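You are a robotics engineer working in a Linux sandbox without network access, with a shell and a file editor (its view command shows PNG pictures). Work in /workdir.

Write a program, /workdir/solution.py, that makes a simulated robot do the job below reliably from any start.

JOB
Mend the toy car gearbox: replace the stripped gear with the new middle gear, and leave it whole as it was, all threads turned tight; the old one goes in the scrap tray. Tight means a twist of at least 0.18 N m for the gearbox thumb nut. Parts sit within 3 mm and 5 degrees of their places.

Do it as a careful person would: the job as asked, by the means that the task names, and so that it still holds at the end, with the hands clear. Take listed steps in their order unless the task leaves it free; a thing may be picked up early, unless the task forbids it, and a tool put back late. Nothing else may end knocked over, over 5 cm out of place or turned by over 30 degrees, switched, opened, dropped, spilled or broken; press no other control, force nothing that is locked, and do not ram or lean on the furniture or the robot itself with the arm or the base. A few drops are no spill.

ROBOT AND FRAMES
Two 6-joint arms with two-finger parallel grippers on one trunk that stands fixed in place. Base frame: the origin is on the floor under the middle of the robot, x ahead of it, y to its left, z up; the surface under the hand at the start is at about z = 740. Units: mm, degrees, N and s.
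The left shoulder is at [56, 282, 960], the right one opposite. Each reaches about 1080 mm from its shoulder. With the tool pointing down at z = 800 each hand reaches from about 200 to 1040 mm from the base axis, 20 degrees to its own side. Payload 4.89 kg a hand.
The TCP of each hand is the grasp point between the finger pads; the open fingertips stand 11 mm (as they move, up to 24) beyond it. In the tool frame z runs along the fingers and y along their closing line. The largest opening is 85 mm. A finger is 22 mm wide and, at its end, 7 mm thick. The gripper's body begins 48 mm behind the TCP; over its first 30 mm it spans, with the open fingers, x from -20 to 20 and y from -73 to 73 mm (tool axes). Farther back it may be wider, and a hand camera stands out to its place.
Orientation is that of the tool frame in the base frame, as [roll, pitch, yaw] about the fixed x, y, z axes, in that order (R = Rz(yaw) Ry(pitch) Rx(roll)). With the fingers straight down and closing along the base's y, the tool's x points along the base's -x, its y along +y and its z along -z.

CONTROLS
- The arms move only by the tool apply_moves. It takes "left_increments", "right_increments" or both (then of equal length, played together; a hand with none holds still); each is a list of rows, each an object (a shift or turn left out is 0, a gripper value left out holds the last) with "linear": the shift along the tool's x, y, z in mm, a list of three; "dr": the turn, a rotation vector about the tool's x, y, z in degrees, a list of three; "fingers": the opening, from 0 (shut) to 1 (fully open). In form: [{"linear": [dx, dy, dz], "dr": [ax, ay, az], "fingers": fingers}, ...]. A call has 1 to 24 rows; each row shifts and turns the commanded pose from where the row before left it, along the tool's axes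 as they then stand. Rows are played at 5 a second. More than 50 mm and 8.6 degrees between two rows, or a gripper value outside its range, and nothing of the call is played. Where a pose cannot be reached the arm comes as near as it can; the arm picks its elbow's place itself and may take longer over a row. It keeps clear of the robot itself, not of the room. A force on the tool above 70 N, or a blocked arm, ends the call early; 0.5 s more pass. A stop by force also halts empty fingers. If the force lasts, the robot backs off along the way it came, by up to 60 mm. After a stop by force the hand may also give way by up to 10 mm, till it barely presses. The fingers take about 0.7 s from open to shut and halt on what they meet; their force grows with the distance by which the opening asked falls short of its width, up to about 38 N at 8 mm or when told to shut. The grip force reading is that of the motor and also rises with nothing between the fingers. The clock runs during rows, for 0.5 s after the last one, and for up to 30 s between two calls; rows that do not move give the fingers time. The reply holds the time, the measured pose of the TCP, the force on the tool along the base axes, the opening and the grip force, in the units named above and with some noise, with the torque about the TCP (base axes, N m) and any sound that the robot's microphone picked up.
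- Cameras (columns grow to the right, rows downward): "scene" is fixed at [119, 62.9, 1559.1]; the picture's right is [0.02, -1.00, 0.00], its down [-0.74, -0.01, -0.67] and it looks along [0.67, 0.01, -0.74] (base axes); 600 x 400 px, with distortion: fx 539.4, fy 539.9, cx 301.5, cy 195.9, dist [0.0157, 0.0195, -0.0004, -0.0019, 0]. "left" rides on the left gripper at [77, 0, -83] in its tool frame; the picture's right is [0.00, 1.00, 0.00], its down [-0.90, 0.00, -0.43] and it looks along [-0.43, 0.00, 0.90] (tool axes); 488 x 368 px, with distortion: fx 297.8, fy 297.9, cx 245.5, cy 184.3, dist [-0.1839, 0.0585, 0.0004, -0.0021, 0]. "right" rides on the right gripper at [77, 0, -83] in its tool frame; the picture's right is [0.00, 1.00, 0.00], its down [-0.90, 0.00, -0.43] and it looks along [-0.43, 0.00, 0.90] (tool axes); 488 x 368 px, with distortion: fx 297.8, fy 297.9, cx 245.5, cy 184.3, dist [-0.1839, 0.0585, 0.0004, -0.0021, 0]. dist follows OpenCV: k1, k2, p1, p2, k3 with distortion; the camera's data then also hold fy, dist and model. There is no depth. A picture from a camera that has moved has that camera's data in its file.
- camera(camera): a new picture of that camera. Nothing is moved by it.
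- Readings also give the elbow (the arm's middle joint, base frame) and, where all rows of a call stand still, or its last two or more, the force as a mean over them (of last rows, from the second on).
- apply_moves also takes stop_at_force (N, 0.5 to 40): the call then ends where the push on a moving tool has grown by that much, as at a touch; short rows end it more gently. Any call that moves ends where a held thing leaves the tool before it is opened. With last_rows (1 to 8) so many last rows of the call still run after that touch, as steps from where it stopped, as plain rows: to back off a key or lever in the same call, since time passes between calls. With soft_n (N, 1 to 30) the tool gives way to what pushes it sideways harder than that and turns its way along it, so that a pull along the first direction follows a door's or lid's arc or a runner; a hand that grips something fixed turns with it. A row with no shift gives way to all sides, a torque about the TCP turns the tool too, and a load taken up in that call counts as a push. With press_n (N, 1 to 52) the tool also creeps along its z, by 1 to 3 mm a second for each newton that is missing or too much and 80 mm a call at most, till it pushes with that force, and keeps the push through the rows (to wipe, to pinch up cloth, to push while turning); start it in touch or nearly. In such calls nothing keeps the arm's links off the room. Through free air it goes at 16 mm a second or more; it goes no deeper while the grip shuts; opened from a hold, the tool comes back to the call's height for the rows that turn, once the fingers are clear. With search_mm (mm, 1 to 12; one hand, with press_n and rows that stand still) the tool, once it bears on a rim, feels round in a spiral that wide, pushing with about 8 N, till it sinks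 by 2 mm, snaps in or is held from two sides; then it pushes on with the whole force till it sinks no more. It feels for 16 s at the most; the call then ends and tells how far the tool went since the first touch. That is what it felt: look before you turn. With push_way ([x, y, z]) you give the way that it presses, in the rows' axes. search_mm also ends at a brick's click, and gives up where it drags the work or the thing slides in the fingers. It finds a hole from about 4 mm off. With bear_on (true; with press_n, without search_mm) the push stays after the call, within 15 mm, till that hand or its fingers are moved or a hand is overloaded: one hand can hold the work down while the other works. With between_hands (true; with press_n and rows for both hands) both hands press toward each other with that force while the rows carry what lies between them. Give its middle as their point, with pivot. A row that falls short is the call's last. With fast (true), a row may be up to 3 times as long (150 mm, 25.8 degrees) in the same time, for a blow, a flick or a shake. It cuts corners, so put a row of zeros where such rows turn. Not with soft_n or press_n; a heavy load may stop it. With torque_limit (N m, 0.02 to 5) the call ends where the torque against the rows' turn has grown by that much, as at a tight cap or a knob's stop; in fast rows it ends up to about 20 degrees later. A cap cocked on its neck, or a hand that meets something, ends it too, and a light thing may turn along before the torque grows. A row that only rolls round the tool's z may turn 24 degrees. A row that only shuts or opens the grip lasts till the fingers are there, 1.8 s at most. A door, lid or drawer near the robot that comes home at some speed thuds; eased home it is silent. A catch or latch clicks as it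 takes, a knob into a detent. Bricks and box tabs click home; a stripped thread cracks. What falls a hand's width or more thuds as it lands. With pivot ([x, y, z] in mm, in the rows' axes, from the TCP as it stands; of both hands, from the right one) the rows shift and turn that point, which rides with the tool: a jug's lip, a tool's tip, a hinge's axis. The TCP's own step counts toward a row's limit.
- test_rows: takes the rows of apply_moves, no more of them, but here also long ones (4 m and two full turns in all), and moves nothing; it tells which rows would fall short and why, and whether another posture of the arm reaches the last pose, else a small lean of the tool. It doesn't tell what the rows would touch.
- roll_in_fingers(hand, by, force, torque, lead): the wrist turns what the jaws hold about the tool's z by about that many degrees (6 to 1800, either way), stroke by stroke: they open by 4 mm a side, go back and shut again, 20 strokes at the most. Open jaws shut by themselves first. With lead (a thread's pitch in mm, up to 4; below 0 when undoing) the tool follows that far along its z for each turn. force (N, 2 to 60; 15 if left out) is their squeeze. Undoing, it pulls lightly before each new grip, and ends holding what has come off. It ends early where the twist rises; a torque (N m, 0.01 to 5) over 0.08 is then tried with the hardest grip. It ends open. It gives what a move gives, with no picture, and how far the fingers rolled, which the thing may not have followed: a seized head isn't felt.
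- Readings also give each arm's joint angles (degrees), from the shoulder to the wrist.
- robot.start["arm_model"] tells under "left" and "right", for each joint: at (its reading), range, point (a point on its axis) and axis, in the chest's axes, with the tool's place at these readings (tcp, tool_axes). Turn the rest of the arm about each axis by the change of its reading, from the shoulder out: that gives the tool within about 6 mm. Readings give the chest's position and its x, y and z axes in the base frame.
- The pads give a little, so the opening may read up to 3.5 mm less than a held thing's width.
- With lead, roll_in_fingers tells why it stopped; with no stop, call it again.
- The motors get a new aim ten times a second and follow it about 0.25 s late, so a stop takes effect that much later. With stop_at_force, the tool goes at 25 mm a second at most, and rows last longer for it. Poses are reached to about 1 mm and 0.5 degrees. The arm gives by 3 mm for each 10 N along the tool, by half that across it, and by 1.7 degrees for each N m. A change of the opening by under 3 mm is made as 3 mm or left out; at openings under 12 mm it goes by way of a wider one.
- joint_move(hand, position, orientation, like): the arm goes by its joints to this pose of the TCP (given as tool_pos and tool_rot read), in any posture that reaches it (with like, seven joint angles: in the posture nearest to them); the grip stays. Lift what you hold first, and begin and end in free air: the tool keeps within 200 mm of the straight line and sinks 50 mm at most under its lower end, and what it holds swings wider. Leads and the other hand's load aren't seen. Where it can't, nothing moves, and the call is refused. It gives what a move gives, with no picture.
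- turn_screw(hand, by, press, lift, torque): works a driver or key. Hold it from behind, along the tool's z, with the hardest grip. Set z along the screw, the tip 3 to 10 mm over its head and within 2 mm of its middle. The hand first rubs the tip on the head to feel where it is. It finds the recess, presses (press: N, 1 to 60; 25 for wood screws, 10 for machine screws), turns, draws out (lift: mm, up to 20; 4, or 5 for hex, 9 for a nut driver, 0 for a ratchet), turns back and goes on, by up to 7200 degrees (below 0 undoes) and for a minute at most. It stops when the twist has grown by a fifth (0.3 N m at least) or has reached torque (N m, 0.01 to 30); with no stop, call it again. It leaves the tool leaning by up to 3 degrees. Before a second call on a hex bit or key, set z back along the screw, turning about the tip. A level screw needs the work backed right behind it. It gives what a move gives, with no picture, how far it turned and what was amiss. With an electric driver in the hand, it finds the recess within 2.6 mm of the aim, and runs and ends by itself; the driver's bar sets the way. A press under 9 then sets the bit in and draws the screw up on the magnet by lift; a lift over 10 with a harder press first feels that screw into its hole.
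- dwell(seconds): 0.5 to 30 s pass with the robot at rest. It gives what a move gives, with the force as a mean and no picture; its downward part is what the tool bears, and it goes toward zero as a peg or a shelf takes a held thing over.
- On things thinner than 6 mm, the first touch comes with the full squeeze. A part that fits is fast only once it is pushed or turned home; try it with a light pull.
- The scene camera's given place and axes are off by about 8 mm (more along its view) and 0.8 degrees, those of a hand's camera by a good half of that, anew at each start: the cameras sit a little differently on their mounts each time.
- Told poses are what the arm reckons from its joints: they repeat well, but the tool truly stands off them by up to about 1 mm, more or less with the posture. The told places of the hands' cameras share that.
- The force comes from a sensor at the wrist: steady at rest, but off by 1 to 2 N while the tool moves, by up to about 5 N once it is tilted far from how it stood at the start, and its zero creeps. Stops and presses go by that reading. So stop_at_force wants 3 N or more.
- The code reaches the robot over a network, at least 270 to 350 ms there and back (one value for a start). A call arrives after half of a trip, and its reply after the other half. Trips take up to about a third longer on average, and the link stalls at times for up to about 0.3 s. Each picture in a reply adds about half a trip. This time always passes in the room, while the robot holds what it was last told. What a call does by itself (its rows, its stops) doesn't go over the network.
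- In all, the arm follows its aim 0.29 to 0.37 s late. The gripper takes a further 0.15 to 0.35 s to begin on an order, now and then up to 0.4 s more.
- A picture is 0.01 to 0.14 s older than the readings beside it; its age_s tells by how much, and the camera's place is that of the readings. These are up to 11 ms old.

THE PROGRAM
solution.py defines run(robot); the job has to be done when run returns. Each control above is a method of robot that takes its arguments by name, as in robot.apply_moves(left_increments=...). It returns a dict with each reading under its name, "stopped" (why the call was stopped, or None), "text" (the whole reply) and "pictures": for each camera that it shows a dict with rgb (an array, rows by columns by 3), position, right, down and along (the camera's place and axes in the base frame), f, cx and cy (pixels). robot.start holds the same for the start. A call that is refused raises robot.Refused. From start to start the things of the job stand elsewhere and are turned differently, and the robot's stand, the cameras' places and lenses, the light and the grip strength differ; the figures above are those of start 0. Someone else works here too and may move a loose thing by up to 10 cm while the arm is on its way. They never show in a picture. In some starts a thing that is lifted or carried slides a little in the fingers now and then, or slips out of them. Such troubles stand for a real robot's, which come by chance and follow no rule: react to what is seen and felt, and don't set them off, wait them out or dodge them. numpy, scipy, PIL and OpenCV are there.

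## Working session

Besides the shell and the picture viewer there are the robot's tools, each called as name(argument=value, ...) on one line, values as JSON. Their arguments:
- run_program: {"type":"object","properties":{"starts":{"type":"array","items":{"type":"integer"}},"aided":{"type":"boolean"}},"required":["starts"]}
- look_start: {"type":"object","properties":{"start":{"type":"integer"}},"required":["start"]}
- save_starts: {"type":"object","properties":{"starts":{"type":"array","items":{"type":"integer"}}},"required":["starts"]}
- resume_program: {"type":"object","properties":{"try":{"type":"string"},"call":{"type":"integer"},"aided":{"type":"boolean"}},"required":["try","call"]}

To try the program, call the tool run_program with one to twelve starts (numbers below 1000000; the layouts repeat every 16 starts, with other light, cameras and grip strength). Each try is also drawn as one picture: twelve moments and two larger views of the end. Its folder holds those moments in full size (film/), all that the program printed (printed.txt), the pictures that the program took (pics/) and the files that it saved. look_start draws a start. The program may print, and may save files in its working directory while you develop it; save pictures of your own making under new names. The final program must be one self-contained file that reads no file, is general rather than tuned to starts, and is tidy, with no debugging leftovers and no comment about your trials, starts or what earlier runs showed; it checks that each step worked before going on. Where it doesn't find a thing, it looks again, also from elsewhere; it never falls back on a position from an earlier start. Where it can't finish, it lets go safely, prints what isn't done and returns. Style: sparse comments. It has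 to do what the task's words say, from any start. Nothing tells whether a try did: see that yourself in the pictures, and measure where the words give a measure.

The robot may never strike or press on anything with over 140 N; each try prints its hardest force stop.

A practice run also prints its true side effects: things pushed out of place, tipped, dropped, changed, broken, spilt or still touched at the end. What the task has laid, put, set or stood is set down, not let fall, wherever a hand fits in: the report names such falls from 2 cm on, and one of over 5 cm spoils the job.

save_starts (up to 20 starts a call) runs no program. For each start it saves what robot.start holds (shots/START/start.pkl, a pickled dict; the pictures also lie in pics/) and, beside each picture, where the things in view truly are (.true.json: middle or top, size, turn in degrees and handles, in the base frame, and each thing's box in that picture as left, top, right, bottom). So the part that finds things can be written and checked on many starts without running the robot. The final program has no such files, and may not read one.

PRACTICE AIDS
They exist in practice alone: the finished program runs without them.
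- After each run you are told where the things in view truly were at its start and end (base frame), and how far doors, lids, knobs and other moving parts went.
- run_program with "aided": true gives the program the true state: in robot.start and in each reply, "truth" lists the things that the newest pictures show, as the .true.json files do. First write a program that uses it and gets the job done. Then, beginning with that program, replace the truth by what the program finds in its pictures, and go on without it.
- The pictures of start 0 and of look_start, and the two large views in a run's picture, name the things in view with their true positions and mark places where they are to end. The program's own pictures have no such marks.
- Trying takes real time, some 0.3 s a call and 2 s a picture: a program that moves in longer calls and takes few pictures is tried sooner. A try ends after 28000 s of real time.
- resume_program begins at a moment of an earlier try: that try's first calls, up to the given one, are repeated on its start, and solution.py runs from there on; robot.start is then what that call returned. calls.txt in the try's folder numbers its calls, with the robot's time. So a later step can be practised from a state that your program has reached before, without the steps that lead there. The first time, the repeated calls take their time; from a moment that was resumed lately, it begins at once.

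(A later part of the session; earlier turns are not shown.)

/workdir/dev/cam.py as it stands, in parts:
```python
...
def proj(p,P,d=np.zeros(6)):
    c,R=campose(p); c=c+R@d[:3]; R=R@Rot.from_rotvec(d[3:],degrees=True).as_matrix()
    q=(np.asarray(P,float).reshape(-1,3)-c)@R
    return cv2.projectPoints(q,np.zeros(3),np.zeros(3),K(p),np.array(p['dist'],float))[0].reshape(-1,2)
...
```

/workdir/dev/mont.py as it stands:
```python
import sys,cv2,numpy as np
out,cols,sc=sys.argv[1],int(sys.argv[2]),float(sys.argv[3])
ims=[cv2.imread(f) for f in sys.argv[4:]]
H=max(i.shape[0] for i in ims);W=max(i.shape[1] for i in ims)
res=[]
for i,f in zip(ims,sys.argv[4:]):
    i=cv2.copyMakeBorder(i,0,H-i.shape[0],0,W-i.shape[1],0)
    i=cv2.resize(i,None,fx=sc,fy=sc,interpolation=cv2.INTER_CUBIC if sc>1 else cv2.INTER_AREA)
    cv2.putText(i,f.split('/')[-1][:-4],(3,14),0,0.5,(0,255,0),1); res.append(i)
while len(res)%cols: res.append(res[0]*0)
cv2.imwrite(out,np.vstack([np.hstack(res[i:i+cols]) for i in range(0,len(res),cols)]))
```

```bash
cd /workdir; ls -l --time-style=full-iso runs/015_start*/film.png; ls runs/015_start3; cut -c1-200 runs/015_start3/log.txt; python3 dev/mont.py /tmp/m1.png 4 0.9 $(ls runs/015_start3/pics/*.png | tail -12) $(ls runs/015_start0/pics/*.png | tail -12 | head -8)
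```

```text
-rw-r--r-- 1 agent agent 1659372 1970-01-01 00:00:00.000000000 +0000 runs/015_start0/film.png
-rw-r--r-- 1 agent agent 1522409 1970-01-01 00:00:00.000000000 +0000 runs/015_start1/film.png
-rw-r--r-- 1 agent agent 1573229 1970-01-01 00:00:00.000000000 +0000 runs/015_start3/film.png
-rw-r--r-- 1 agent agent 1533162 1970-01-01 00:00:00.000000000 +0000 runs/015_start5/film.png
calls.txt
film
film.png
log.txt
pics
printed.txt
shots.pkl
solution.py
1 R 2.8 10 P 399.8 -519.5 1150.0 R 179.9 0.1 180.0 F 0.1 0.2 0.0 T -0.02 0.02 0.01 gap 85.3 0.1  
2 L 7.2 17 P 480.2 330.7 1149.9 R 179.9 0.2 89.9 F 0.3 -1.0 0.1 T 0.15 0.03 0.01 gap 85.3 0.0  
3 camera left [('rbox base', 736, 18, 766, 44, 0), ('ddle gear', 807, -141, 750, -28, 0), ('rive gear', 773, 54, 782, 44, 0), ('box cover', 736, 18, 793, 44, 0), ('thumb nut', 765, -10, 793, 44, 0), (
4 L 11.1 13 P 429.8 90.0 1149.9 R 179.9 -0.1 -179.9 F -0.4 0.5 -0.2 T -0.07 -0.06 0.01 gap 85.3 0.0  
5 camera left [('rbox base', 736, 18, 766, 44, 0), ('ddle gear', 807, -141, 750, -28, 0), ('rive gear', 773, 54, 782, 44, 0), ('box cover', 736, 18, 793, 44, 0), ('thumb nut', 765, -10, 793, 44, 0), (
6 L 15.2 13 P 729.9 110.3 1149.3 R -179.9 -0.1 90.2 F -0.6 0.2 1.1 T -0.03 -0.09 -0.02 gap 85.3 0.1  
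7 camera left [('rbox base', 736, 18, 766, 44, 0), ('ddle gear', 807, -141, 750, -28, 0), ('rive gear', 773, 54, 782, 44, 0), ('box cover', 736, 18, 793, 44, 0), ('thumb nut', 765, -10, 793, 44, 0), (
8 L 19.8 16 P 400.2 520.0 1150.1 R -180.0 -0.1 -180.0 F 0.3 0.4 0.1 T -0.05 0.02 -0.02 gap 85.3 0.0  
9 R 23.6 14 P 480.1 -329.3 1149.9 R 179.9 0.0 -90.1 F -0.2 -0.2 -0.4 T 0.02 -0.04 0.01 gap 85.3 0.0  
10 camera right [('rbox base', 736, 18, 766, 44, 0), ('ddle gear', 807, -141, 750, -28, 0), ('rive gear', 773, 54, 782, 44, 0), ('box cover', 736, 18, 793, 44, 0), ('thumb nut', 765, -10, 793, 44, 0),
11 R 27.6 13 P 429.7 -89.6 1149.2 R 179.9 -0.1 180.0 F -0.2 -0.4 -0.1 T 0.04 -0.03 0.01 gap 85.3 0.0  
12 camera right [('rbox base', 736, 18, 766, 44, 0), ('ddle gear', 807, -141, 750, -28, 0), ('rive gear', 773, 54, 782, 44, 0), ('box cover', 736, 18, 793, 44, 0), ('thumb nut', 765, -10, 793, 44, 0),
13 R 31.7 13 P 730.0 -109.9 1149.7 R 179.9 0.0 -89.8 F -0.2 0.4 0.3 T -0.07 -0.02 0.01 gap 85.3 0.1  
14 camera right [('rbox base', 736, 18, 766, 44, 0), ('ddle gear', 807, -141, 750, -28, 0), ('rive gear', 773, 54, 782, 44, 0), ('box cover', 736, 18, 793, 44, 0), ('thumb nut', 765, -10, 793, 44, 0),
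15 R 36.3 16 P 399.7 -519.4 1149.4 R -179.9 0.0 179.9 F 0.4 0.4 -0.2 T -0.06 0.07 0.0 gap 85.3 0.0  
16 L 41.0 18 P 736.4 18.0 1149.7 R -179.9 0.2 43.8 F -0.4 0.2 0.5 T -0.04 -0.05 -0.02 gap 85.3 0.1  
17 L 42.1 1 P 736.4 18.7 1149.7 R -179.9 0.2 43.9 F 0.0 0.1 0.7 T -0.01 -0.01 -0.01 gap 85.3 0.1  
18 L 44.8 9 P 737.0 18.8 865.0 R 179.9 -0.2 43.9 F -0.2 0.0 0.3 T 0.0 -0.02 0.01 gap 85.3 0.0  
19 camera left [('rbox base', 736, 18, 766, 44, 0), ('ddle gear', 807, -141, 750, -28, 0), ('rive gear', 773, 54, 782, 44, 0), ('box cover', 736, 18, 793, 44, 0), ('thumb nut', 765, -10, 793, 44, 0), 
aim [736.2  18.2 865. ] 44.0
20 L 47.0 4 P 737.2 18.8 865.4 R 179.8 -0.2 134.4 F -0.2 0.2 0.7 T -0.04 -0.04 0.0 gap 85.3 0.1  
21 L 48.5 3 P 736.8 18.0 930.3 R 179.8 -0.2 134.2 F -0.1 0.8 -0.1 T -0.13 -0.02 0.0 gap 85.3 0.0  
22 camera left [('rbox base', 736, 18, 766, 44, 0), ('ddle gear', 807, -141, 750, -28, 0), ('rive gear', 773, 54, 782, 44, 0), ('box cover', 736, 18, 793, 44, 0), ('thumb nut', 765, -10, 793, 44, 0), 
aim [736.2  18.  930.1] 134.0
23 L 50.8 4 P 736.7 18.1 930.0 R -180.0 0.0 -135.9 F 0.2 0.3 0.1 T -0.04 0.0 -0.01 gap 85.3 0.0  
24 L 52.3 3 P 736.4 18.5 864.9 R 180.0 -0.1 -136.1 F -0.1 -0.6 -0.3 T 0.09 -0.02 0.0 gap 85.3 0.1  
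25 camera left [('rbox base', 736, 18, 766, 44, 0), ('ddle gear', 807, -141, 750, -28, 0), ('rive gear', 773, 54, 782, 44, 0), ('box cover', 736, 18, 793, 44, 0), ('thumb nut', 765, -10, 793, 44, 0), 
aim [736.1  18.1 865. ] -136.0
26 L 54.5 4 P 736.5 18.5 865.2 R 179.9 0.0 -45.8 F 0.4 -0.3 0.1 T 0.05 0.08 -0.01 gap 85.3 0.0  
27 L 56.0 3 P 736.1 18.4 930.1 R 179.9 0.0 -46.0 F 0.4 -0.4 -0.1 T 0.05 0.06 -0.04 gap 85.3 0.1  
28 camera left [('rbox base', 736, 18, 766, 44, 0), ('ddle gear', 807, -141, 750, -28, 0), ('rive gear', 773, 54, 782, 44, 0), ('box cover', 736, 18, 793, 44, 0), ('thumb nut', 765, -10, 793, 44, 0), 
aim [736.   18.1 930. ] -46.0
29 L 57.9 2 P 736.0 18.3 930.0 R 179.9 0.0 -46.0 F 0.1 -0.5 0.3 T 0.07 0.0 -0.02 gap 85.3 0.0  
30 L 60.2 7 P 735.9 18.3 930.0 R -179.9 0.0 158.8 F 0.2 -0.4 -0.2 T 0.05 0.03 -0.01 gap 85.3 0.0  
31 L 62.5 7 P 784.4 -123.7 865.0 R 180.0 0.1 151.5 F -0.5 -0.2 0.3 T 0.03 -0.07 0.01 gap 85.3 0.0  
32 camera left [('rbox base', 736, 18, 766, 44, 0), ('ddle gear', 807, -141, 750, -28, 0), ('rive gear', 773, 54, 782, 44, 0), ('box cover', 736, 18, 793, 44, 0), ('thumb nut', 765, -10, 793, 44, 0), 
33 L 64.5 3 P 772.3 -114.4 930.8 R 180.0 0.2 151.5 F 0.6 0.0 0.3 T 0.0 0.07 -0.04 gap 85.3 0.1  
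34 L 65.6 1 P 772.2 -114.4 930.3 R 180.0 0.1 151.5 F 0.0 0.3 0.4 T -0.04 0.0 -0.03 gap 85.3 0.0  
35 L 68.5 10 P 916.2 125.2 865.9 R -179.9 0.2 169.3 F 0.3 0.3 0.4 T -0.05 0.05 -0.01 gap 85.3 0.0  
36 camera left [('rbox base', 736, 18, 766, 44, 0), ('ddle gear', 807, -141, 750, -28, 0), ('rive gear', 773, 54, 782, 44, 0), ('box cover', 736, 18, 793, 44, 0), ('thumb nut', 765, -10, 793, 44, 0), 
37 L 70.5 3 P 902.9 129.6 930.1 R -179.9 0.3 169.3 F 0.0 -0.4 0.1 T 0.06 -0.02 -0.01 gap 85.3 0.1  
```

View /tmp/m1.png

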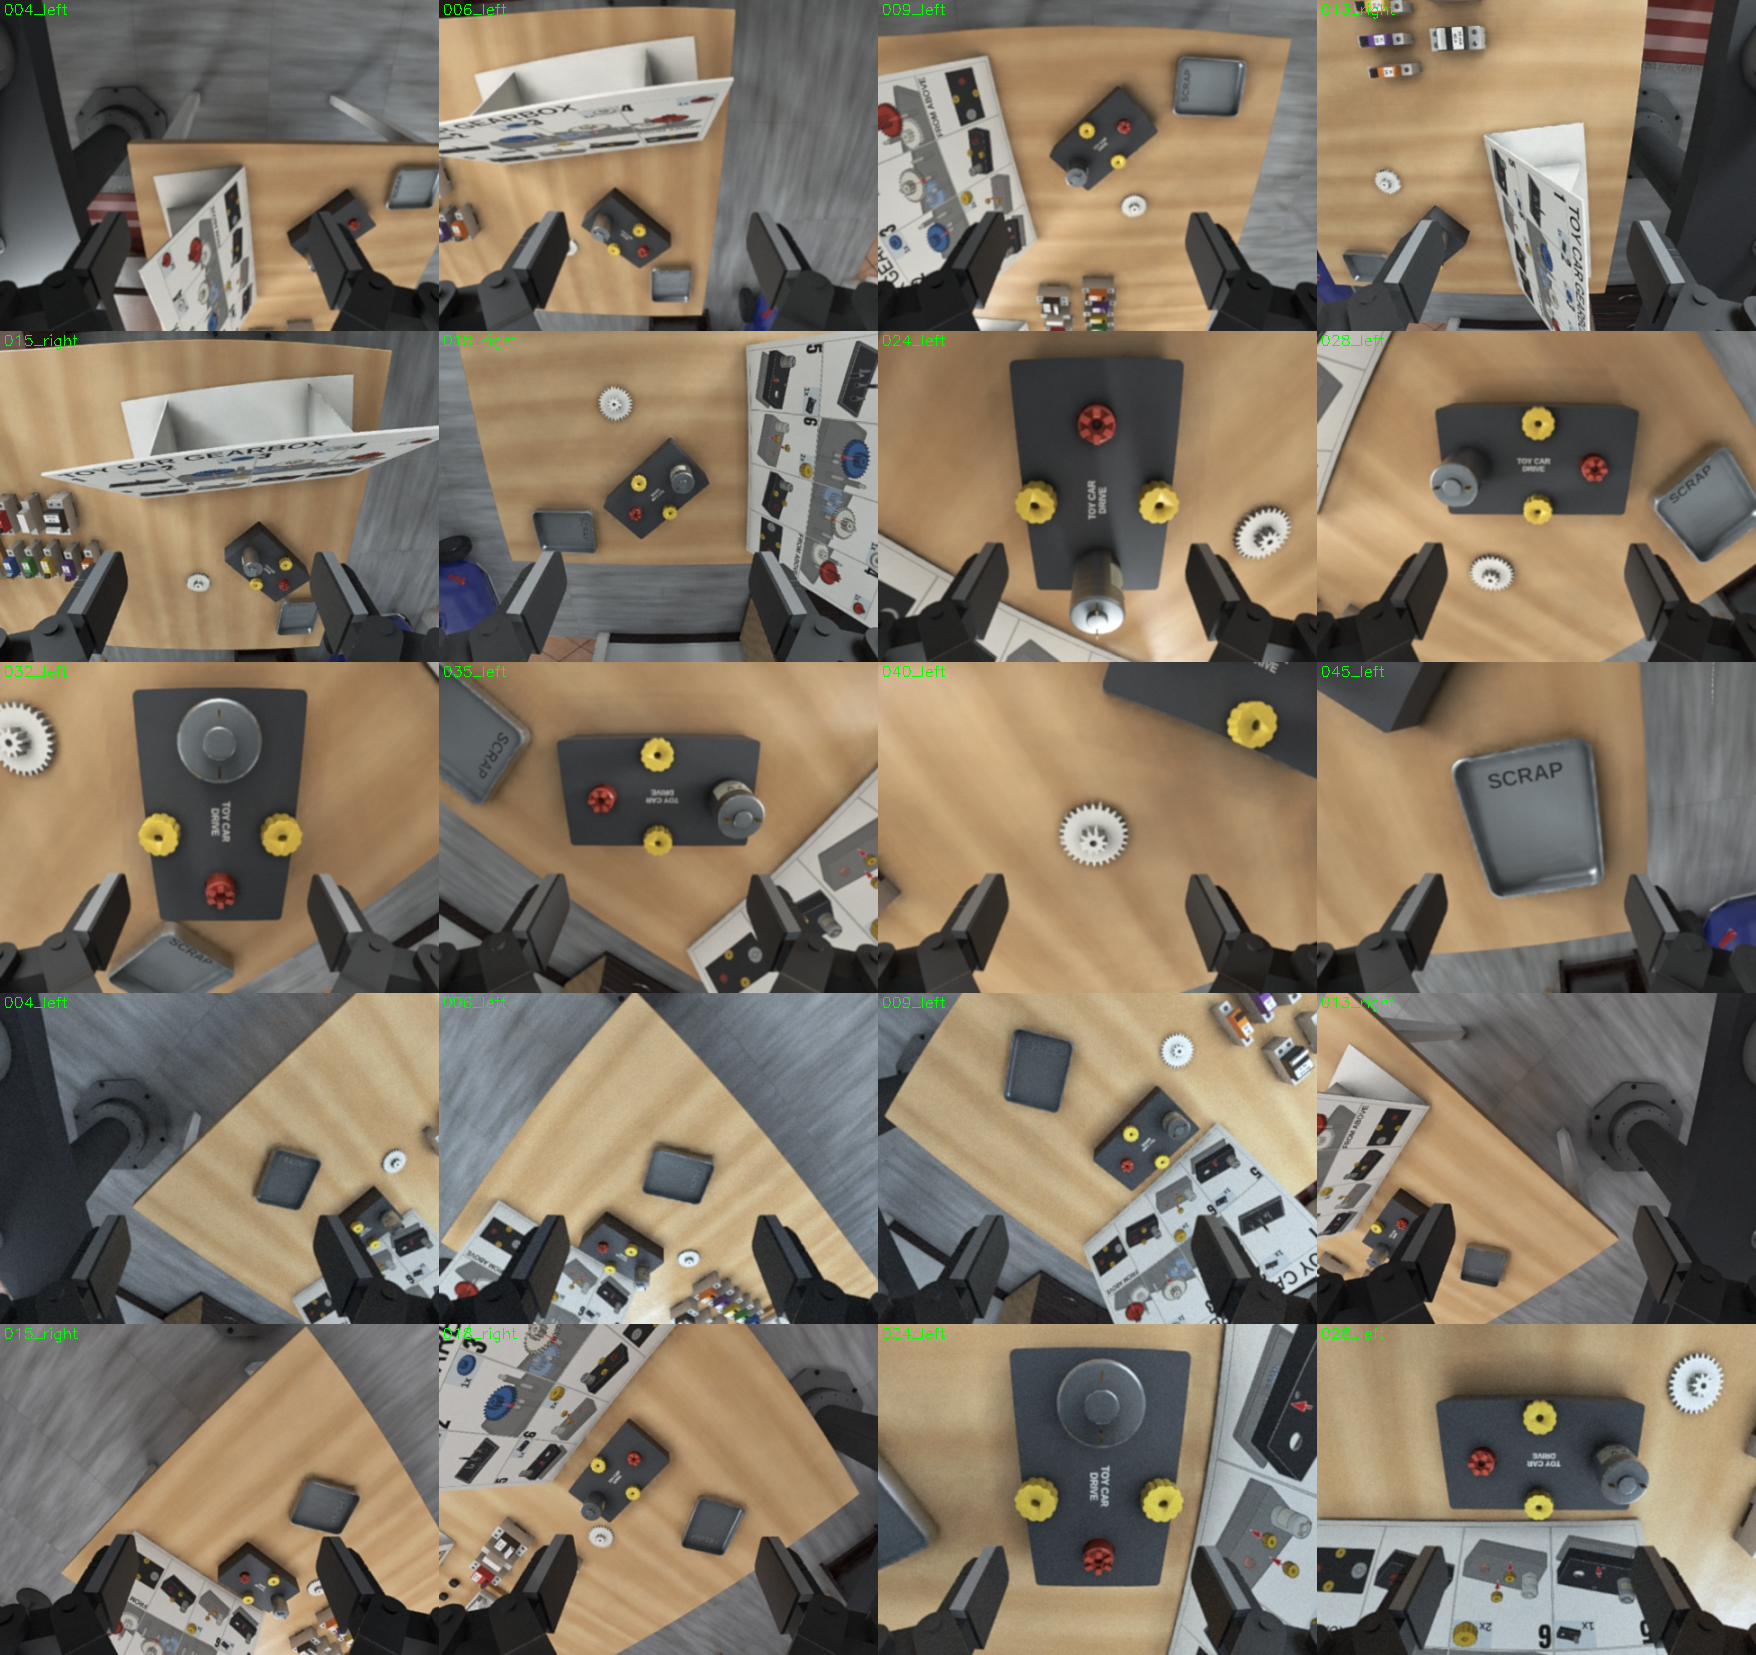

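run_program(starts=[2,4,6,7,8,9,10,11,12,13,14,15], aided=true)

```text
start 2: the program ran to its end; ended at 76 s after 37 calls; force stops 0; side effects: none; picture: runs/016_start2/film.png
truly, at the start (base frame, mm): gearbox base middle [671.0, 39.0, 766.0], turned -177.0 degrees; middle gear middle [748.0, -174.0, 750.0], turned 84.0 degrees; drive gear middle [621.0, 36.0, 782.0], turned -177.0 degrees; gearbox cover middle [671.0, 39.0, 793.0], turned -177.0 degrees; gearbox thumb nut middle [668.0, 79.0, 793.0], turned -177.0 degrees; gearbox thumb nut middle [673.0, -1.0, 793.0], turned -177.0 degrees; scrap tray inside top [424.0, -99.0, 744.0], turned -135.0 degrees; gearbox leaflet middle [876.0, -321.0, 873.0], turned -145.0 degrees; circuit breaker middle [916.0, 110.0, 777.0], turned -135.0 degrees; circuit breaker middle [946.0, 150.0, 777.0], turned -135.0 degrees; scrap tray middle [424.0, -99.0, 751.0], turned -135.0 degrees
truly, at the end (base frame, mm): gearbox base middle [671.0, 39.0, 766.0], turned -177.0 degrees; middle gear middle [748.0, -174.0, 750.0], turned 84.0 degrees; drive gear middle [621.0, 36.0, 782.0], turned -177.0 degrees; gearbox cover middle [671.0, 39.0, 793.0], turned -177.0 degrees; gearbox thumb nut middle [668.0, 79.0, 793.0], turned -177.0 degrees; gearbox thumb nut middle [673.0, -1.0, 793.0], turned -177.0 degrees; scrap tray inside top [424.0, -99.0, 744.0], turned -135.0 degrees; scrap tray middle [424.0, -99.0, 751.0], turned -135.0 degrees

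start 4: the program ran to its end; ended at 72 s after 37 calls; force stops 0; side effects: none; picture: runs/016_start4/film.png
truly, at the start (base frame, mm): gearbox base middle [623.0, -90.0, 766.0], turned 170.0 degrees; middle gear middle [783.0, 35.0, 750.0], turned 103.0 degrees; drive gear middle [573.0, -81.0, 782.0], turned 170.0 degrees; gearbox cover middle [623.0, -90.0, 793.0], turned 170.0 degrees; gearbox thumb nut middle [629.0, -50.0, 793.0], turned 170.0 degrees; gearbox thumb nut middle [615.0, -129.0, 793.0], turned 170.0 degrees; scrap tray inside top [389.0, -64.0, 744.0], turned -135.0 degrees; gearbox leaflet middle [819.0, -237.0, 873.0], turned -134.0 degrees; scrap tray middle [389.0, -64.0, 751.0], turned -135.0 degrees
truly, at the end (base frame, mm): gearbox base middle [623.0, -90.0, 766.0], turned 170.0 degrees; middle gear middle [783.0, 35.0, 750.0], turned 103.0 degrees; drive gear middle [573.0, -81.0, 782.0], turned 170.0 degrees; gearbox cover middle [623.0, -90.0, 793.0], turned 170.0 degrees; gearbox thumb nut middle [629.0, -50.0, 793.0], turned 170.0 degrees; gearbox thumb nut middle [615.0, -129.0, 793.0], turned 170.0 degrees; scrap tray inside top [389.0, -64.0, 744.0], turned -135.0 degrees; scrap tray middle [389.0, -64.0, 751.0], turned -135.0 degrees

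start 6: the program ran to its end; ended at 71 s after 37 calls; force stops 0; side effects: none; picture: runs/016_start6/film.png
truly, at the start (base frame, mm): gearbox base middle [696.0, -126.0, 766.0], turned -104.0 degrees; middle gear middle [690.0, 135.0, 750.0], turned 168.0 degrees; drive gear middle [684.0, -176.0, 782.0], turned -104.0 degrees; gearbox cover middle [696.0, -126.0, 793.0], turned -104.0 degrees; gearbox thumb nut middle [657.0, -118.0, 793.0], turned -104.0 degrees; gearbox thumb nut middle [734.0, -137.0, 793.0], turned -104.0 degrees; scrap tray inside top [495.0, -28.0, 744.0], turned -135.0 degrees; scrap tray middle [495.0, -28.0, 751.0], turned -135.0 degrees; gearbox leaflet middle [930.0, -219.0, 873.0], turned -139.0 degrees
truly, at the end (base frame, mm): gearbox base middle [696.0, -126.0, 766.0], turned -104.0 degrees; middle gear middle [690.0, 135.0, 750.0], turned 168.0 degrees; drive gear middle [684.0, -176.0, 782.0], turned -104.0 degrees; gearbox cover middle [696.0, -126.0, 793.0], turned -104.0 degrees; gearbox thumb nut middle [657.0, -118.0, 793.0], turned -104.0 degrees; gearbox thumb nut middle [734.0, -137.0, 793.0], turned -104.0 degrees; scrap tray inside top [495.0, -28.0, 744.0], turned -135.0 degrees; scrap tray middle [495.0, -28.0, 751.0], turned -135.0 degrees

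start 7: the program ran to its end; ended at 72 s after 37 calls; force stops 0; side effects: none; picture: runs/016_start7/film.png
truly, at the start (base frame, mm): gearbox base middle [678.0, -59.0, 766.0], turned -163.0 degrees; middle gear middle [599.0, 88.0, 750.0], turned 171.0 degrees; drive gear middle [629.0, -74.0, 782.0], turned -163.0 degrees; gearbox cover middle [678.0, -59.0, 793.0], turned -163.0 degrees; gearbox thumb nut middle [665.0, -21.0, 793.0], turned -163.0 degrees; gearbox thumb nut middle [689.0, -97.0, 793.0], turned -163.0 degrees; scrap tray inside top [460.0, 7.0, 744.0], turned -135.0 degrees; scrap tray middle [460.0, 7.0, 751.0], turned -135.0 degrees; gearbox leaflet middle [881.0, -176.0, 873.0], turned -138.0 degrees
truly, at the end (base frame, mm): gearbox base middle [678.0, -59.0, 766.0], turned -163.0 degrees; middle gear middle [599.0, 88.0, 750.0], turned 171.0 degrees; drive gear middle [629.0, -74.0, 782.0], turned -163.0 degrees; gearbox cover middle [678.0, -59.0, 793.0], turned -163.0 degrees; gearbox thumb nut middle [665.0, -21.0, 793.0], turned -163.0 degrees; gearbox thumb nut middle [689.0, -97.0, 793.0], turned -163.0 degrees; scrap tray inside top [460.0, 7.0, 744.0], turned -135.0 degrees; scrap tray middle [460.0, 7.0, 751.0], turned -135.0 degrees

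start 8: the program ran to its end; ended at 72 s after 37 calls; force stops 0; side effects: none; picture: runs/016_start8/film.png
truly, at the start (base frame, mm): gearbox base middle [555.0, -163.0, 766.0], turned -103.0 degrees; middle gear middle [685.0, 18.0, 750.0], turned 151.0 degrees; drive gear middle [544.0, -212.0, 782.0], turned -103.0 degrees; gearbox cover middle [555.0, -163.0, 793.0], turned -103.0 degrees; gearbox thumb nut middle [516.0, -155.0, 793.0], turned -103.0 degrees; gearbox thumb nut middle [594.0, -173.0, 793.0], turned -103.0 degrees; scrap tray inside top [389.0, -64.0, 744.0], turned -135.0 degrees; gearbox leaflet middle [866.0, -203.0, 873.0], turned -129.0 degrees; scrap tray middle [389.0, -64.0, 751.0], turned -135.0 degrees
truly, at the end (base frame, mm): gearbox base middle [555.0, -163.0, 766.0], turned -103.0 degrees; middle gear middle [685.0, 18.0, 750.0], turned 151.0 degrees; drive gear middle [544.0, -212.0, 782.0], turned -103.0 degrees; gearbox cover middle [555.0, -163.0, 793.0], turned -103.0 degrees; gearbox thumb nut middle [516.0, -155.0, 793.0], turned -103.0 degrees; gearbox thumb nut middle [594.0, -173.0, 793.0], turned -103.0 degrees; scrap tray inside top [389.0, -64.0, 744.0], turned -135.0 degrees; scrap tray middle [389.0, -64.0, 751.0], turned -135.0 degrees

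start 9: the program ran to its end; ended at 72 s after 37 calls; force stops 0; side effects: none; picture: runs/016_start9/film.png
truly, at the start (base frame, mm): gearbox base middle [657.0, 51.0, 766.0], turned 149.0 degrees; middle gear middle [771.0, 178.0, 750.0], turned -65.0 degrees; drive gear middle [614.0, 78.0, 782.0], turned 149.0 degrees; gearbox cover middle [657.0, 51.0, 793.0], turned 149.0 degrees; gearbox thumb nut middle [677.0, 86.0, 793.0], turned 149.0 degrees; gearbox thumb nut middle [636.0, 18.0, 793.0], turned 149.0 degrees; scrap tray inside top [424.0, -28.0, 744.0], turned -135.0 degrees; scrap tray middle [424.0, -28.0, 751.0], turned -135.0 degrees; circuit breaker middle [946.0, 221.0, 777.0], turned -135.0 degrees; circuit breaker middle [916.0, 180.0, 777.0], turned -135.0 degrees
truly, at the end (base frame, mm): gearbox base middle [657.0, 51.0, 766.0], turned 149.0 degrees; middle gear middle [771.0, 178.0, 750.0], turned -65.0 degrees; drive gear middle [614.0, 78.0, 782.0], turned 149.0 degrees; gearbox cover middle [657.0, 51.0, 793.0], turned 149.0 degrees; gearbox thumb nut middle [677.0, 86.0, 793.0], turned 149.0 degrees; gearbox thumb nut middle [636.0, 18.0, 793.0], turned 149.0 degrees; scrap tray inside top [424.0, -28.0, 744.0], turned -135.0 degrees; scrap tray middle [424.0, -28.0, 751.0], turned -135.0 degrees

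start 10: the program ran to its end; ended at 71 s after 37 calls; force stops 0; side effects: none; picture: runs/016_start10/film.png
truly, at the start (base frame, mm): gearbox base middle [731.0, -7.0, 766.0], turned 150.0 degrees; middle gear middle [811.0, 130.0, 750.0], turned 176.0 degrees; drive gear middle [686.0, 19.0, 782.0], turned 150.0 degrees; gearbox cover middle [731.0, -7.0, 793.0], turned 150.0 degrees; gearbox thumb nut middle [750.0, 28.0, 793.0], turned 150.0 degrees; gearbox thumb nut middle [710.0, -41.0, 793.0], turned 150.0 degrees; scrap tray inside top [495.0, -28.0, 744.0], turned -135.0 degrees; gearbox leaflet middle [957.0, -199.0, 873.0], turned -153.0 degrees; scrap tray middle [495.0, -28.0, 751.0], turned -135.0 degrees
truly, at the end (base frame, mm): gearbox base middle [731.0, -7.0, 766.0], turned 150.0 degrees; middle gear middle [811.0, 130.0, 750.0], turned 176.0 degrees; drive gear middle [686.0, 19.0, 782.0], turned 150.0 degrees; gearbox cover middle [731.0, -7.0, 793.0], turned 150.0 degrees; gearbox thumb nut middle [750.0, 28.0, 793.0], turned 150.0 degrees; gearbox thumb nut middle [710.0, -41.0, 793.0], turned 150.0 degrees; scrap tray inside top [495.0, -28.0, 744.0], turned -135.0 degrees; scrap tray middle [495.0, -28.0, 751.0], turned -135.0 degrees

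start 11: the program ran to its end; ended at 70 s after 37 calls; force stops 0; side effects: none; picture: runs/016_start11/film.png
truly, at the start (base frame, mm): gearbox base middle [650.0, -221.0, 766.0], turned -140.0 degrees; middle gear middle [732.0, -73.0, 750.0], turned 56.0 degrees; drive gear middle [611.0, -253.0, 782.0], turned -140.0 degrees; gearbox cover middle [650.0, -221.0, 793.0], turned -140.0 degrees; gearbox thumb nut middle [624.0, -191.0, 793.0], turned -140.0 degrees; gearbox thumb nut middle [675.0, -252.0, 793.0], turned -140.0 degrees; scrap tray inside top [583.0, -39.0, 744.0], turned -65.0 degrees; gearbox leaflet middle [858.0, -341.0, 873.0], turned -140.0 degrees; scrap tray middle [583.0, -39.0, 751.0], turned -65.0 degrees
truly, at the end (base frame, mm): gearbox base middle [650.0, -221.0, 766.0], turned -140.0 degrees; middle gear middle [732.0, -73.0, 750.0], turned 56.0 degrees; drive gear middle [611.0, -253.0, 782.0], turned -140.0 degrees; gearbox cover middle [650.0, -221.0, 793.0], turned -140.0 degrees; gearbox thumb nut middle [624.0, -191.0, 793.0], turned -140.0 degrees; gearbox thumb nut middle [675.0, -252.0, 793.0], turned -140.0 degrees; scrap tray inside top [583.0, -39.0, 744.0], turned -65.0 degrees; scrap tray middle [583.0, -39.0, 751.0], turned -65.0 degrees; circuit breaker middle [916.0, 110.0, 777.0], turned -135.0 degrees; gearbox leaflet middle [858.0, -341.0, 873.0], turned -140.0 degrees; circuit breaker middle [946.0, 150.0, 777.0], turned -135.0 degrees

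start 12: the program ran to its end; ended at 73 s after 37 calls; force stops 0; side effects: none; picture: runs/016_start12/film.png
truly, at the start (base frame, mm): gearbox base middle [650.0, -52.0, 766.0], turned -151.0 degrees; middle gear middle [877.0, 39.0, 750.0], turned -146.0 degrees; drive gear middle [605.0, -76.0, 782.0], turned -151.0 degrees; gearbox cover middle [650.0, -52.0, 793.0], turned -151.0 degrees; gearbox thumb nut middle [630.0, -17.0, 793.0], turned -151.0 degrees; gearbox thumb nut middle [669.0, -87.0, 793.0], turned -151.0 degrees; scrap tray inside top [460.0, -134.0, 744.0], turned -135.0 degrees; scrap tray middle [460.0, -134.0, 751.0], turned -135.0 degrees
truly, at the end (base frame, mm): gearbox base middle [650.0, -52.0, 766.0], turned -151.0 degrees; middle gear middle [877.0, 39.0, 750.0], turned -146.0 degrees; drive gear middle [605.0, -76.0, 782.0], turned -151.0 degrees; gearbox cover middle [650.0, -52.0, 793.0], turned -151.0 degrees; gearbox thumb nut middle [630.0, -17.0, 793.0], turned -151.0 degrees; gearbox thumb nut middle [669.0, -87.0, 793.0], turned -151.0 degrees; scrap tray inside top [460.0, -134.0, 744.0], turned -135.0 degrees; scrap tray middle [460.0, -134.0, 751.0], turned -135.0 degrees

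start 13: the program ran to its end; ended at 71 s after 37 calls; force stops 0; side effects: none; picture: runs/016_start13/film.png
truly, at the start (base frame, mm): gearbox base middle [606.0, -71.0, 766.0], turned -155.0 degrees; middle gear middle [710.0, -178.0, 750.0], turned 125.0 degrees; drive gear middle [560.0, -93.0, 782.0], turned -155.0 degrees; gearbox cover middle [606.0, -71.0, 793.0], turned -155.0 degrees; gearbox thumb nut middle [588.0, -35.0, 793.0], turned -155.0 degrees; gearbox thumb nut middle [622.0, -108.0, 793.0], turned -155.0 degrees; scrap tray inside top [389.0, -134.0, 744.0], turned -135.0 degrees
truly, at the end (base frame, mm): gearbox base middle [606.0, -71.0, 766.0], turned -155.0 degrees; middle gear middle [710.0, -178.0, 750.0], turned 125.0 degrees; drive gear middle [560.0, -93.0, 782.0], turned -155.0 degrees; gearbox cover middle [606.0, -71.0, 793.0], turned -155.0 degrees; gearbox thumb nut middle [588.0, -35.0, 793.0], turned -155.0 degrees; gearbox thumb nut middle [622.0, -108.0, 793.0], turned -155.0 degrees; scrap tray inside top [389.0, -134.0, 744.0], turned -135.0 degrees; scrap tray middle [389.0, -134.0, 751.0], turned -135.0 degrees

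start 14: the program ran to its end; ended at 72 s after 37 calls; force stops 0; side effects: none; picture: runs/016_start14/film.png
truly, at the start (base frame, mm): gearbox base middle [659.0, 46.0, 766.0], turned -114.0 degrees; middle gear middle [656.0, -156.0, 750.0], turned 59.0 degrees; drive gear middle [638.0, -1.0, 782.0], turned -114.0 degrees; gearbox cover middle [659.0, 46.0, 793.0], turned -114.0 degrees; gearbox thumb nut middle [623.0, 61.0, 793.0], turned -114.0 degrees; gearbox thumb nut middle [695.0, 28.0, 793.0], turned -114.0 degrees; scrap tray inside top [424.0, -28.0, 744.0], turned -135.0 degrees; scrap tray middle [424.0, -28.0, 751.0], turned -135.0 degrees; gearbox leaflet middle [853.0, -258.0, 873.0], turned -131.0 degrees
truly, at the end (base frame, mm): gearbox base middle [659.0, 46.0, 766.0], turned -114.0 degrees; middle gear middle [656.0, -156.0, 750.0], turned 59.0 degrees; drive gear middle [638.0, -1.0, 782.0], turned -114.0 degrees; gearbox cover middle [659.0, 46.0, 793.0], turned -114.0 degrees; gearbox thumb nut middle [623.0, 61.0, 793.0], turned -114.0 degrees; gearbox thumb nut middle [695.0, 28.0, 793.0], turned -114.0 degrees; scrap tray inside top [424.0, -28.0, 744.0], turned -135.0 degrees; scrap tray middle [424.0, -28.0, 751.0], turned -135.0 degrees

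start 15: the program ran to its end; ended at 71 s after 37 calls; force stops 0; side effects: none; picture: runs/016_start15/film.png
truly, at the start (base frame, mm): gearbox base middle [567.0, -25.0, 766.0], turned -174.0 degrees; middle gear middle [517.0, -207.0, 750.0], turned -9.0 degrees; drive gear middle [517.0, -30.0, 782.0], turned -174.0 degrees; gearbox cover middle [567.0, -25.0, 793.0], turned -174.0 degrees; gearbox thumb nut middle [562.0, 15.0, 793.0], turned -174.0 degrees; gearbox thumb nut middle [571.0, -64.0, 793.0], turned -174.0 degrees; scrap tray inside top [354.0, -170.0, 744.0], turned -135.0 degrees; gearbox leaflet middle [794.0, -368.0, 873.0], turned -117.0 degrees; scrap tray middle [354.0, -170.0, 751.0], turned -135.0 degrees; circuit breaker middle [845.0, 39.0, 777.0], turned -135.0 degrees
truly, at the end (base frame, mm): gearbox base middle [567.0, -25.0, 766.0], turned -174.0 degrees; middle gear middle [517.0, -207.0, 750.0], turned -9.0 degrees; drive gear middle [517.0, -30.0, 782.0], turned -174.0 degrees; gearbox cover middle [567.0, -25.0, 793.0], turned -174.0 degrees; gearbox thumb nut middle [562.0, 15.0, 793.0], turned -174.0 degrees; gearbox thumb nut middle [571.0, -64.0, 793.0], turned -174.0 degrees; scrap tray inside top [354.0, -170.0, 744.0], turned -135.0 degrees; scrap tray middle [354.0, -170.0, 751.0], turned -135.0 degrees
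```

```bash
cd /workdir; cat > dev/stats.py <<'EOF'
import sys,pickle,glob,numpy as np,cv2
sys.path.insert(0,'dev'); from cam import *
def truthof(shots):
    T={}
    for s in shots:
        for t in s['truth'] or []: T.setdefault(t['name'],t)
    return T
def loc(t,xy,z):
    a=np.radians(t['yaw']); xy=np.array(xy,float).reshape(-1,2); c=t['centre']
    return np.c_[c[0]+xy[:,0]*np.cos(a)-xy[:,1]*np.sin(a),c[1]+xy[:,0]*np.sin(a)+xy[:,1]*np.cos(a),np.full(len(xy),z)]
ring=lambda r,c=(0,0):np.array(c)+r*np.c_[np.cos(np.arange(24)/24*6.283),np.sin(np.arange(24)/24*6.283)]
for d in sorted(glob.glob('runs/01[56]_*'),key=lambda d:int(d.split('start')[1])):
    S=pickle.load(open(d+'/shots.pkl','rb')); T=truthof(S); b=T['gearbox base']
    for s in (S[5],S[8]):
        im=s['pic']['rgb'].astype(float)+4
        def col(P):
            uv=np.round(proj(s['pic'],P)).astype(int); ok=(uv>=0).all(1)&(uv[:,0]<488)&(uv[:,1]<235)
            if ok.sum()<5: return ' '*16
            c=np.median(im[uv[ok,1],uv[ok,0]],0); return '%3d %5.2f %5.2f |'%(c[1],np.log(c[0]/c[1]),np.log(c[2]/c[1]))
        print(d[-7:].ljust(7),s['cam'][0],'wood',col(loc(T['middle gear'],ring(50),740)),'white',col(loc(T['middle gear'],ring(19),748)),'nut',col(loc(b,np.r_[ring(6,(0,40)),ring(6,(0,-40))],802)),'red',col(loc(b,ring(5,(51,0)),794)),'cov',col(loc(b,np.r_[ring(9,(60,33)),ring(9,(60,-33))],785)),'tray',col(loc(T['scrap tray'],ring(25),744)))
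EOF
python3 dev/stats.py
```

```text
_start0 l wood 176  0.13 -0.27 | white 242 -0.06  0.03 | nut 218  0.03 -0.73 | red  69  0.81 -0.17 | cov  82 -0.10  0.09 | tray  88 -0.10  0.08 |
_start0 r wood 157  0.18 -0.30 | white 209  0.01 -0.01 | nut 190  0.10 -0.74 | red  64  0.85 -0.19 | cov  70 -0.01  0.06 | tray  84 -0.03  0.05 |
_start1 l wood 147  0.17 -0.29 | white 222 -0.04 -0.00 | nut                  red                  cov                  tray  92 -0.14  0.08 |
_start1 r wood 136  0.20 -0.30 | white 202 -0.00 -0.03 | nut 163  0.14 -0.77 | red  54  0.82 -0.16 | cov  60 -0.03  0.05 | tray  89 -0.06  0.05 |
_start2 l wood 123  0.23 -0.33 | white                  nut 142  0.17 -0.87 | red  40  0.88 -0.18 | cov  49  0.00  0.04 | tray  70 -0.06  0.06 |
_start2 r wood 138  0.27 -0.33 | white 199  0.05 -0.05 | nut 178  0.18 -0.74 | red  51  0.85 -0.20 | cov  62  0.03  0.00 | tray  97 -0.01  0.01 |
_start3 l wood 163  0.18 -0.31 | white 222  0.01 -0.05 | nut 192  0.15 -0.80 | red  64  0.77 -0.14 | cov  68 -0.01  0.03 | tray 131 -0.06  0.02 |
_start3 r wood 138  0.18 -0.29 | white 199 -0.02 -0.02 | nut 160  0.13 -0.86 | red  61  0.72 -0.13 | cov  58 -0.04  0.04 | tray  93 -0.08  0.03 |
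_start4 l wood 174  0.19 -0.32 | white 218  0.04 -0.04 | nut 187  0.16 -0.72 | red  65  0.84 -0.20 | cov  75  0.04  0.00 | tray 100 -0.00  0.00 |
_start4 r wood 190  0.16 -0.31 | white 241  0.02 -0.03 | nut 208  0.11 -0.80 | red  64  0.90 -0.19 | cov  76  0.01 -0.01 | tray 115 -0.03  0.00 |
_start5 l wood 165  0.20 -0.29 | white 214  0.02 -0.04 | nut 165  0.17 -0.70 | red  56  0.70 -0.03 | cov  66  0.01  0.02 | tray  80 -0.03 -0.01 |
_start5 r wood 195  0.20 -0.27 | white                  nut 205  0.17 -0.76 | red  61  0.95 -0.17 | cov  80  0.04  0.04 | tray 114 -0.01  0.02 |
_start6 l wood 147  0.20 -0.29 | white 178  0.04 -0.03 | nut 184  0.14 -0.83 | red                  cov                  tray  98 -0.05  0.04 |
_start6 r wood 149  0.21 -0.27 | white 210  0.02 -0.02 | nut 184  0.16 -0.75 | red  46  0.95 -0.17 | cov  62  0.02  0.05 | tray 129 -0.04  0.06 |
_start7 l wood 158  0.19 -0.32 | white 214  0.00 -0.03 | nut 205  0.11 -0.77 | red  56  0.72 -0.14 | cov  70 -0.01  0.04 | tray  88 -0.04  0.00 |
_start7 r wood 187  0.15 -0.29 | white 248 -0.02 -0.03 | nut 221  0.09 -0.75 | red  69  0.83 -0.20 | cov  82 -0.05  0.04 | tray 105 -0.08  0.03 |
_start8 l wood 200  0.16 -0.29 | white 254  0.01 -0.03 | nut                  red                  cov                  tray 114 -0.07  0.03 |
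_start8 r wood 171  0.15 -0.27 | white 218 -0.00 -0.01 | nut 188  0.10 -0.76 | red  51  0.95 -0.26 | cov  68 -0.03  0.06 | tray 101 -0.07  0.05 |
_start9 l wood 150  0.24 -0.37 | white 192  0.04 -0.06 | nut 128  0.18 -0.73 | red  53  0.37 -0.04 | cov  67  0.01 -0.02 | tray  85 -0.02 -0.02 |
_start9 r wood 174  0.19 -0.32 | white                  nut 176  0.16 -0.67 | red  71  0.42 -0.06 | cov  77 -0.03  0.01 | tray 103 -0.07  0.02 |
start10 l wood 170  0.25 -0.34 | white 207  0.05 -0.06 | nut 170  0.18 -0.79 | red  58  0.83 -0.08 | cov  75  0.05  0.00 | tray  96  0.01 -0.02 |
start10 r wood 163  0.24 -0.32 | white 214  0.06 -0.06 | nut 189  0.17 -0.78 | red  54  0.92 -0.24 | cov  70  0.06 -0.01 | tray 114  0.01 -0.02 |
start11 l wood 156  0.20 -0.28 | white 214  0.01 -0.00 | nut                  red                  cov                  tray  83 -0.04  0.04 |
start11 r wood 160  0.23 -0.28 | white 223  0.03 -0.02 | nut 192  0.15 -0.80 | red  40  0.91 -0.19 | cov  66  0.02  0.05 | tray 114 -0.03  0.06 |
start12 l wood 157  0.22 -0.31 | white 226  0.02 -0.01 | nut 194  0.13 -0.79 | red  58  0.93 -0.21 | cov  68 -0.01  0.06 | tray  74 -0.05  0.05 |
start12 r wood 158  0.18 -0.32 | white 226 -0.02  0.00 | nut 191  0.10 -0.81 | red  56  0.93 -0.18 | cov  69 -0.06  0.04 | tray  87 -0.07  0.04 |
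start13 l wood 156  0.23 -0.29 | white                  nut 165  0.19 -0.84 | red  74  0.76 -0.15 | cov  57  0.05  0.02 | tray  88 -0.03  0.04 |
start13 r wood 145  0.23 -0.34 | white 219  0.03 -0.04 | nut 182  0.17 -0.77 | red  76  0.80 -0.19 | cov  69  0.01  0.00 | tray 116 -0.04  0.01 |
start14 l wood 153  0.24 -0.30 | white 195  0.05 -0.02 | nut 157  0.19 -0.68 | red  55  0.68 -0.07 | cov  63  0.05  0.03 | tray  75  0.01  0.03 |
start14 r wood 143  0.23 -0.33 | white 192  0.05 -0.05 | nut 182  0.16 -0.82 | red  46  0.98 -0.19 | cov  66  0.02  0.00 | tray  94 -0.03  0.00 |
start15 l wood                  white                  nut 223  0.07 -0.80 | red  59  0.89 -0.18 | cov  80 -0.06  0.04 | tray  93 -0.14  0.07 |
start15 r wood 148  0.16 -0.29 | white 203 -0.01 -0.01 | nut 188  0.11 -0.83 | red  61  0.86 -0.24 | cov  65 -0.04  0.06 | tray  74 -0.07  0.07 |
```

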